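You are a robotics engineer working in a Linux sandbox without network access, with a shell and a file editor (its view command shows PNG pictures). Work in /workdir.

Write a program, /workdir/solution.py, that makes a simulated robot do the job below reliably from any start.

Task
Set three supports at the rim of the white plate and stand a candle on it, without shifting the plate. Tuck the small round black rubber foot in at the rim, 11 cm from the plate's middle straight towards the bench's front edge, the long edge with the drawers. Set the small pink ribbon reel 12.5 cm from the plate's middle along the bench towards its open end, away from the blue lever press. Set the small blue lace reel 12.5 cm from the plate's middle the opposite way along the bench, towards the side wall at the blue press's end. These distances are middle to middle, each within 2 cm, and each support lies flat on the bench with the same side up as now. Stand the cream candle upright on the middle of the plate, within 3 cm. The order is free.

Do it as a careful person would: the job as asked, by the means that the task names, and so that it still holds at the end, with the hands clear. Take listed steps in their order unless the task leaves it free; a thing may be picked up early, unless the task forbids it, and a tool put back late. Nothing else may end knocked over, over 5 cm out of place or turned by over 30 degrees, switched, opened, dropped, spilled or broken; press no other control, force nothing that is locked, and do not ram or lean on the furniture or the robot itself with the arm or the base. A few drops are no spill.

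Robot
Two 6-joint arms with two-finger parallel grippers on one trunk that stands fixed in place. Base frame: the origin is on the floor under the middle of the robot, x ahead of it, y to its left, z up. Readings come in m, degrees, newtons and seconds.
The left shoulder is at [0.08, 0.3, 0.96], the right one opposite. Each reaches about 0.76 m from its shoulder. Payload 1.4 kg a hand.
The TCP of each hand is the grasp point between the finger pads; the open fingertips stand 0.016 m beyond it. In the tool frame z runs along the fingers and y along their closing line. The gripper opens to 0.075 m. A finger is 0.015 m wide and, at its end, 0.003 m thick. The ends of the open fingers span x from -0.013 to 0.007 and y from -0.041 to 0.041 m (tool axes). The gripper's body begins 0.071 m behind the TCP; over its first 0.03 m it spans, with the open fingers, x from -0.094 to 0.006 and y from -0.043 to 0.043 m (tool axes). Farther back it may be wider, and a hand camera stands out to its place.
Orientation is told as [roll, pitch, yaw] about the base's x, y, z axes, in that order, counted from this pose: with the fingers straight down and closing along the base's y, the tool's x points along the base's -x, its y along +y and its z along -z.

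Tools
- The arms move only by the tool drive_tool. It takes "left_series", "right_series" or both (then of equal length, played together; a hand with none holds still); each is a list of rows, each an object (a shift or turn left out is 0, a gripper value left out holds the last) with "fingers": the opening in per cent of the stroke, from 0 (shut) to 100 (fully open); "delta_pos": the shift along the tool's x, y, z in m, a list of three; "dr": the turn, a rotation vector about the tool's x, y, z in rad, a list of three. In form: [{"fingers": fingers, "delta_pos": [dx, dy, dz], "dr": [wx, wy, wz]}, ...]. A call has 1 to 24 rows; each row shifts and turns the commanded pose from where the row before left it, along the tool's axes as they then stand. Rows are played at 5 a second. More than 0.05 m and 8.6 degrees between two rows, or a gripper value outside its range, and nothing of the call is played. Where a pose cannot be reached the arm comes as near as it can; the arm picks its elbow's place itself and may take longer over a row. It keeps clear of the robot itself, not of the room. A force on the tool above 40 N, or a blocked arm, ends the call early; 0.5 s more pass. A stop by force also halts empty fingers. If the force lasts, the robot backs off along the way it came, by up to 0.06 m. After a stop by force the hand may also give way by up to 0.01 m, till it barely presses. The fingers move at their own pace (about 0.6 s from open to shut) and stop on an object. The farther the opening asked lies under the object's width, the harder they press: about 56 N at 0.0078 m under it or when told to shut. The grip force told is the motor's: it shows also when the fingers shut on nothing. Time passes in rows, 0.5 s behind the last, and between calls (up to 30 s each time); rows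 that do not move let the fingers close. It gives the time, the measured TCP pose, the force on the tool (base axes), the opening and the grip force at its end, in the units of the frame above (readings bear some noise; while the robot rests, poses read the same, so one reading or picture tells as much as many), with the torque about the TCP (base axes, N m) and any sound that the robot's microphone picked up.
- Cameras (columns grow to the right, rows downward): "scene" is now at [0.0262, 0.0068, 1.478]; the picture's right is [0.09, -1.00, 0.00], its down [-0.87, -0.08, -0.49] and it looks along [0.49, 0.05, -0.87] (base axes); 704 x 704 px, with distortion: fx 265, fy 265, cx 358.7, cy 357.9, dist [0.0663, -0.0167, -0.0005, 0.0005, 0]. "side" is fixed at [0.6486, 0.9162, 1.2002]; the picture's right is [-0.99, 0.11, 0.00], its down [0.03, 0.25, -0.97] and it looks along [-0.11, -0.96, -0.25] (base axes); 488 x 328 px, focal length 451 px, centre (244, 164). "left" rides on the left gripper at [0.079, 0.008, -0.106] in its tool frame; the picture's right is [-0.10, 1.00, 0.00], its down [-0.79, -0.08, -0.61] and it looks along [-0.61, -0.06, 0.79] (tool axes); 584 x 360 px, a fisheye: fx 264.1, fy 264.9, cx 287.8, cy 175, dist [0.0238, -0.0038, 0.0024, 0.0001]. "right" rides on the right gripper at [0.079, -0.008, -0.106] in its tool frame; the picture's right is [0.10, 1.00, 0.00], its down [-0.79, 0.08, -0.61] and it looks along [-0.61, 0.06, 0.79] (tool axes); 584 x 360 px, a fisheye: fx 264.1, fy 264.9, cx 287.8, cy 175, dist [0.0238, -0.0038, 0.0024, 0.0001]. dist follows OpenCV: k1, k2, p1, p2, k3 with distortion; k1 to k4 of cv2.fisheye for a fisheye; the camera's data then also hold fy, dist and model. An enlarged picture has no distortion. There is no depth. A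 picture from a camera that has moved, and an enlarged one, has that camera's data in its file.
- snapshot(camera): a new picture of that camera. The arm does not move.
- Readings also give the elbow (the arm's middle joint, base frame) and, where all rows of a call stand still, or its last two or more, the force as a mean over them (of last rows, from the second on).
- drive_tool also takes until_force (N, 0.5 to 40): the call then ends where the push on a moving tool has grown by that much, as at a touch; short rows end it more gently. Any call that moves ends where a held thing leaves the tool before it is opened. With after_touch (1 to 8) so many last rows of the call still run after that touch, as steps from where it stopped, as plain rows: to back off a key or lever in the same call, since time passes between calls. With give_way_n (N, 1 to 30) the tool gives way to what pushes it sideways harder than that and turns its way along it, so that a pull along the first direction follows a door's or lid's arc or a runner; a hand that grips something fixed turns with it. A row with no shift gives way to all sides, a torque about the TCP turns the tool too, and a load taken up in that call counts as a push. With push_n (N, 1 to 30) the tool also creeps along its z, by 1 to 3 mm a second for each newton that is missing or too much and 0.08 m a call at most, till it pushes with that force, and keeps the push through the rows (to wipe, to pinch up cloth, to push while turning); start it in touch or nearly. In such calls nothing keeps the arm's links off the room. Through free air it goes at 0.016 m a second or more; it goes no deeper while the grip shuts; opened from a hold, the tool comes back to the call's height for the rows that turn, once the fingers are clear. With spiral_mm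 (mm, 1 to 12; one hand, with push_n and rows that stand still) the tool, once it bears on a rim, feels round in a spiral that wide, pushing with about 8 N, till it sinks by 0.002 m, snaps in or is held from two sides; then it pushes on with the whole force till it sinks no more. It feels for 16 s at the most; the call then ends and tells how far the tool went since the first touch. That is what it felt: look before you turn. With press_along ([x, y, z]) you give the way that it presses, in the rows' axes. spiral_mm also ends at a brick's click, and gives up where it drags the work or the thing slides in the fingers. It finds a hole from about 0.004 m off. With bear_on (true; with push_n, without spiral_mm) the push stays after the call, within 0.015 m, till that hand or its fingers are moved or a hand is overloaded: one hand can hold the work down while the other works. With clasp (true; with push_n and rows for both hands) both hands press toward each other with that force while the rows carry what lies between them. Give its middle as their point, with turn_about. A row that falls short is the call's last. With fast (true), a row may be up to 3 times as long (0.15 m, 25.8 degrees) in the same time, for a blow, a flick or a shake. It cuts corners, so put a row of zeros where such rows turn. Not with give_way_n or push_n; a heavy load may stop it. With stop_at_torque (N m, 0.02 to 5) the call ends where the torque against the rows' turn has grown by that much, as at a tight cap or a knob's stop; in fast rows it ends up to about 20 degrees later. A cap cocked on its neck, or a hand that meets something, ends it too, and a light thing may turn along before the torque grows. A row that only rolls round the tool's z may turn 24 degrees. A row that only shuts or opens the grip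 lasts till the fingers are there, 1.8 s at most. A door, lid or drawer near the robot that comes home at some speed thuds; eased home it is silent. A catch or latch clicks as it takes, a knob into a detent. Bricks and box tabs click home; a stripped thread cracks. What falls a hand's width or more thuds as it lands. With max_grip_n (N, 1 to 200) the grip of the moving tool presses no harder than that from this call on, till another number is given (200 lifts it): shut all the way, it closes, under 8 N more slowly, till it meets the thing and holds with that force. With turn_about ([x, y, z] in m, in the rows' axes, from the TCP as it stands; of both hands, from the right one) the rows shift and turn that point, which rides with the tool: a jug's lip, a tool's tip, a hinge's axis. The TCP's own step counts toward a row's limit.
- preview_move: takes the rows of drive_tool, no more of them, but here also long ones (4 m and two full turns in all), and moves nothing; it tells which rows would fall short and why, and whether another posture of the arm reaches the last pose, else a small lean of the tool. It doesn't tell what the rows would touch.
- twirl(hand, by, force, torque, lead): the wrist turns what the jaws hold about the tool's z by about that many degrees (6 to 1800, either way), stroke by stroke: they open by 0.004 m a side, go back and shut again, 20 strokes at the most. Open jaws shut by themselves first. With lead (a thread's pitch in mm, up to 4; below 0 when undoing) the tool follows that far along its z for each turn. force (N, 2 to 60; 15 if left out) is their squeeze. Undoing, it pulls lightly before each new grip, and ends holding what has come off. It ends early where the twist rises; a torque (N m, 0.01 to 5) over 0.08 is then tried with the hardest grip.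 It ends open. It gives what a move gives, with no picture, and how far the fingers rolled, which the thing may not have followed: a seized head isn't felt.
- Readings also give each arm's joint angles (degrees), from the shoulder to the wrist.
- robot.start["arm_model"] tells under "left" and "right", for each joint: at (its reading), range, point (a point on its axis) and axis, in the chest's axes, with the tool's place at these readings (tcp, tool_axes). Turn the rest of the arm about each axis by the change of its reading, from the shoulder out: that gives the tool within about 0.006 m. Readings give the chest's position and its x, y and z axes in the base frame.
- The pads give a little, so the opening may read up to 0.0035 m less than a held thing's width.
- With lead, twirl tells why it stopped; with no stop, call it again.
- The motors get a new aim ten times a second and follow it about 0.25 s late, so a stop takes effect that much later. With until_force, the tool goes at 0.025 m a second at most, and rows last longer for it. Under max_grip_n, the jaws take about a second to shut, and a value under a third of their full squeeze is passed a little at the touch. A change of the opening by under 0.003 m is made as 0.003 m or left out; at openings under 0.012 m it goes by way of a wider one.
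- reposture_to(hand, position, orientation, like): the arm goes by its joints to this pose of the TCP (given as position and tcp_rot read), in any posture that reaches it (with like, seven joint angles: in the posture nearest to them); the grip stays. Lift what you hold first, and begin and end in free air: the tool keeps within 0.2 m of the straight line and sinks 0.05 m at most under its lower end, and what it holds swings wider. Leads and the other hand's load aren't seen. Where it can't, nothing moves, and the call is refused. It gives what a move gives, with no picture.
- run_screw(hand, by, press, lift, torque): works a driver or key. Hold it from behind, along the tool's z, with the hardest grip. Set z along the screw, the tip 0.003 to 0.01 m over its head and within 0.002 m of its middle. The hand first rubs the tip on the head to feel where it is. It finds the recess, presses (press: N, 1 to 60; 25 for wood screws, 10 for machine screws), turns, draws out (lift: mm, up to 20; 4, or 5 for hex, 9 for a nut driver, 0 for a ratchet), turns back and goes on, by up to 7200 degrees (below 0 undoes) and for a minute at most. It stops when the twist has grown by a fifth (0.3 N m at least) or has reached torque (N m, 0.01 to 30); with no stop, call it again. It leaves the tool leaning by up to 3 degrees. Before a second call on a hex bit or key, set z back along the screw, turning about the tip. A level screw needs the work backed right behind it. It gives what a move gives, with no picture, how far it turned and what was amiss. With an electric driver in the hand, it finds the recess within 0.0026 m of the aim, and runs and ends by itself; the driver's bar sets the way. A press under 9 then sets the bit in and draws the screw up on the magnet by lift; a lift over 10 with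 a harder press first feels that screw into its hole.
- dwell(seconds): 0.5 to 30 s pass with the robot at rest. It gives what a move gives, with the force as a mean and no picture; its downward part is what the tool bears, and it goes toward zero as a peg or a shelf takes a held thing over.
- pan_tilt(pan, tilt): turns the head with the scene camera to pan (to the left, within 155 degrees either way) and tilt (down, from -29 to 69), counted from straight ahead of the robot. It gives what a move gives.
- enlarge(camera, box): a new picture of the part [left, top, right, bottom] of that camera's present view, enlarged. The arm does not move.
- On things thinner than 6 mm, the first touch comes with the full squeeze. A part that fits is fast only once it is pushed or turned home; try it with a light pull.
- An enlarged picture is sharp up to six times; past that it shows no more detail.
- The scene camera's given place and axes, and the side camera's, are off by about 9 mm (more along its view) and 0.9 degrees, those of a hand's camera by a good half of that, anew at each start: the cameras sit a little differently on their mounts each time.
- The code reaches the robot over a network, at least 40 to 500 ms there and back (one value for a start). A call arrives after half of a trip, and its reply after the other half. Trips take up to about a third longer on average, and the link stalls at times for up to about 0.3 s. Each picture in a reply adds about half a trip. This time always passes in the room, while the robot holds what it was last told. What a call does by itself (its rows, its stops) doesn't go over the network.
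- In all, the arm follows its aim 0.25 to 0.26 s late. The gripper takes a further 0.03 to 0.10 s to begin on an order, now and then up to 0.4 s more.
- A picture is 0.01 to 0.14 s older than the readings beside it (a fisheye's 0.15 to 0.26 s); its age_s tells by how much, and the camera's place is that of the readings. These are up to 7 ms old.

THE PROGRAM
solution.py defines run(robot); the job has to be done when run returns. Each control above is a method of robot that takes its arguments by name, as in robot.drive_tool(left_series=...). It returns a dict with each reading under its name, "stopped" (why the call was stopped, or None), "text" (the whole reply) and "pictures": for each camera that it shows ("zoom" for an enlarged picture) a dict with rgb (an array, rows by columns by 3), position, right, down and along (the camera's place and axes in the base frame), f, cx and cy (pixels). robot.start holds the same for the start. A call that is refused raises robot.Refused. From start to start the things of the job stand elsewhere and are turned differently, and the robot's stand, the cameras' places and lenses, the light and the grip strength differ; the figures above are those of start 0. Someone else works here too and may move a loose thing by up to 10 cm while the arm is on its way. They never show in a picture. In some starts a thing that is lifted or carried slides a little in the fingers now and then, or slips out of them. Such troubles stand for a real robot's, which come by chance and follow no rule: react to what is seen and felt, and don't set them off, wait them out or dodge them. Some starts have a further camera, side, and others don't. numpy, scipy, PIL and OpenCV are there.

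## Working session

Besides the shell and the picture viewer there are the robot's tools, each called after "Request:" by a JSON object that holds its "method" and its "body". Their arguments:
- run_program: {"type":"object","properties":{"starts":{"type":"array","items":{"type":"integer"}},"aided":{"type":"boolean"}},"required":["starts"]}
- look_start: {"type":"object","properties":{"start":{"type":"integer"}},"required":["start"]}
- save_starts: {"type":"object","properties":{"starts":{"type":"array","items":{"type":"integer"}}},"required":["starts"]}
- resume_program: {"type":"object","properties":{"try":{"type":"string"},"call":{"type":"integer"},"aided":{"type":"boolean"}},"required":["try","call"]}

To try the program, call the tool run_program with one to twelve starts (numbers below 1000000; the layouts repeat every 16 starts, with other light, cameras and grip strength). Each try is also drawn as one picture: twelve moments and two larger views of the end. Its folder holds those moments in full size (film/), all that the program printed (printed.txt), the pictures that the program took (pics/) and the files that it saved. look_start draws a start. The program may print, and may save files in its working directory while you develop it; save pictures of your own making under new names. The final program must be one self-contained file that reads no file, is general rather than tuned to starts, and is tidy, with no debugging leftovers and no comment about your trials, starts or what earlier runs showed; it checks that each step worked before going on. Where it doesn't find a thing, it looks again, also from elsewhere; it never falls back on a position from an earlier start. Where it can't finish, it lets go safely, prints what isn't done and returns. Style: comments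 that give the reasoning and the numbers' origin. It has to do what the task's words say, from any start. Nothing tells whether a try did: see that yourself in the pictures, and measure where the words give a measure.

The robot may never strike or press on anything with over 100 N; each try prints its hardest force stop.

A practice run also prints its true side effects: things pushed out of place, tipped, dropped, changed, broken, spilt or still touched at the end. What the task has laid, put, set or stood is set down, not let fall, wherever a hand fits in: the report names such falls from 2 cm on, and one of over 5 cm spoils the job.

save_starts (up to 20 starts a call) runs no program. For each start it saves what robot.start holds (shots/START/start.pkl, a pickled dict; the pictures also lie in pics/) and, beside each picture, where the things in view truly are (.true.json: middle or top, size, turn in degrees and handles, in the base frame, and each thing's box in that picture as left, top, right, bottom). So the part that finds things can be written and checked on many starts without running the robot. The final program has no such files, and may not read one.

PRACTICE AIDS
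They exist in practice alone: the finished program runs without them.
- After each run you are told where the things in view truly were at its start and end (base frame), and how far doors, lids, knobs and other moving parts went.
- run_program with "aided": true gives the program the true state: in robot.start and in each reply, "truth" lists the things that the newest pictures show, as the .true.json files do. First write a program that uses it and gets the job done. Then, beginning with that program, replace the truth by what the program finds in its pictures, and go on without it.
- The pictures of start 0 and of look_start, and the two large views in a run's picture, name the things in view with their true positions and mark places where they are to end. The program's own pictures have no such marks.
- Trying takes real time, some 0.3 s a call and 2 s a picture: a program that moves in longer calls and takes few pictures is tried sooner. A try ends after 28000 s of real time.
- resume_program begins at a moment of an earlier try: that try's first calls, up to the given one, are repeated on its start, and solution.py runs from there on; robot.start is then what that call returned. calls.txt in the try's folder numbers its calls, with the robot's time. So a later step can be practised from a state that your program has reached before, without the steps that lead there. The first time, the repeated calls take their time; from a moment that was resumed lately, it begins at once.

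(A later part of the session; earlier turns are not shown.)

View /workdir/runs/019_start84/film/03_115s.png

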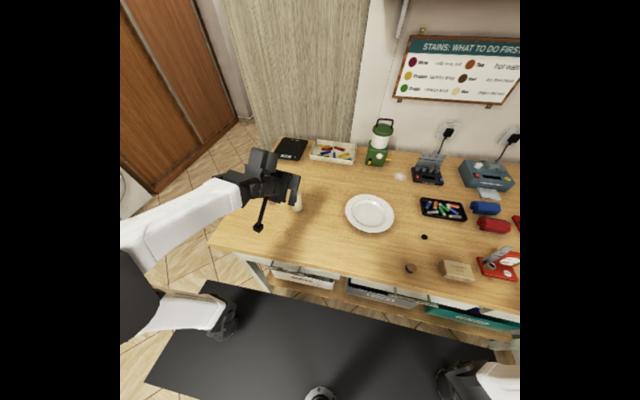

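View /workdir/my/ends_019.png

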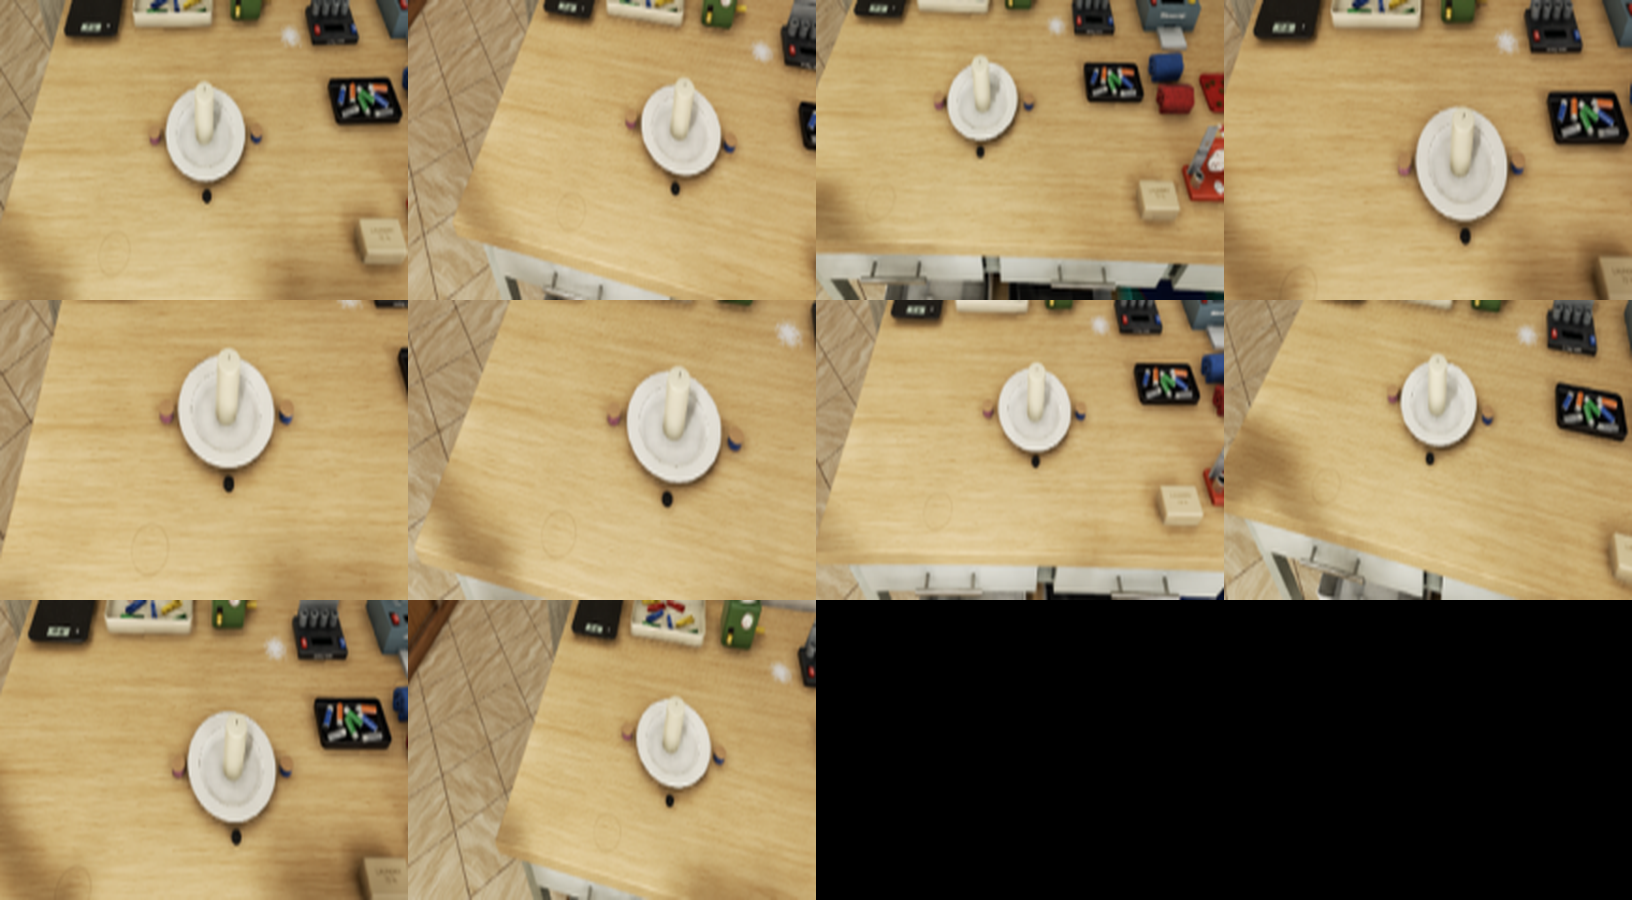

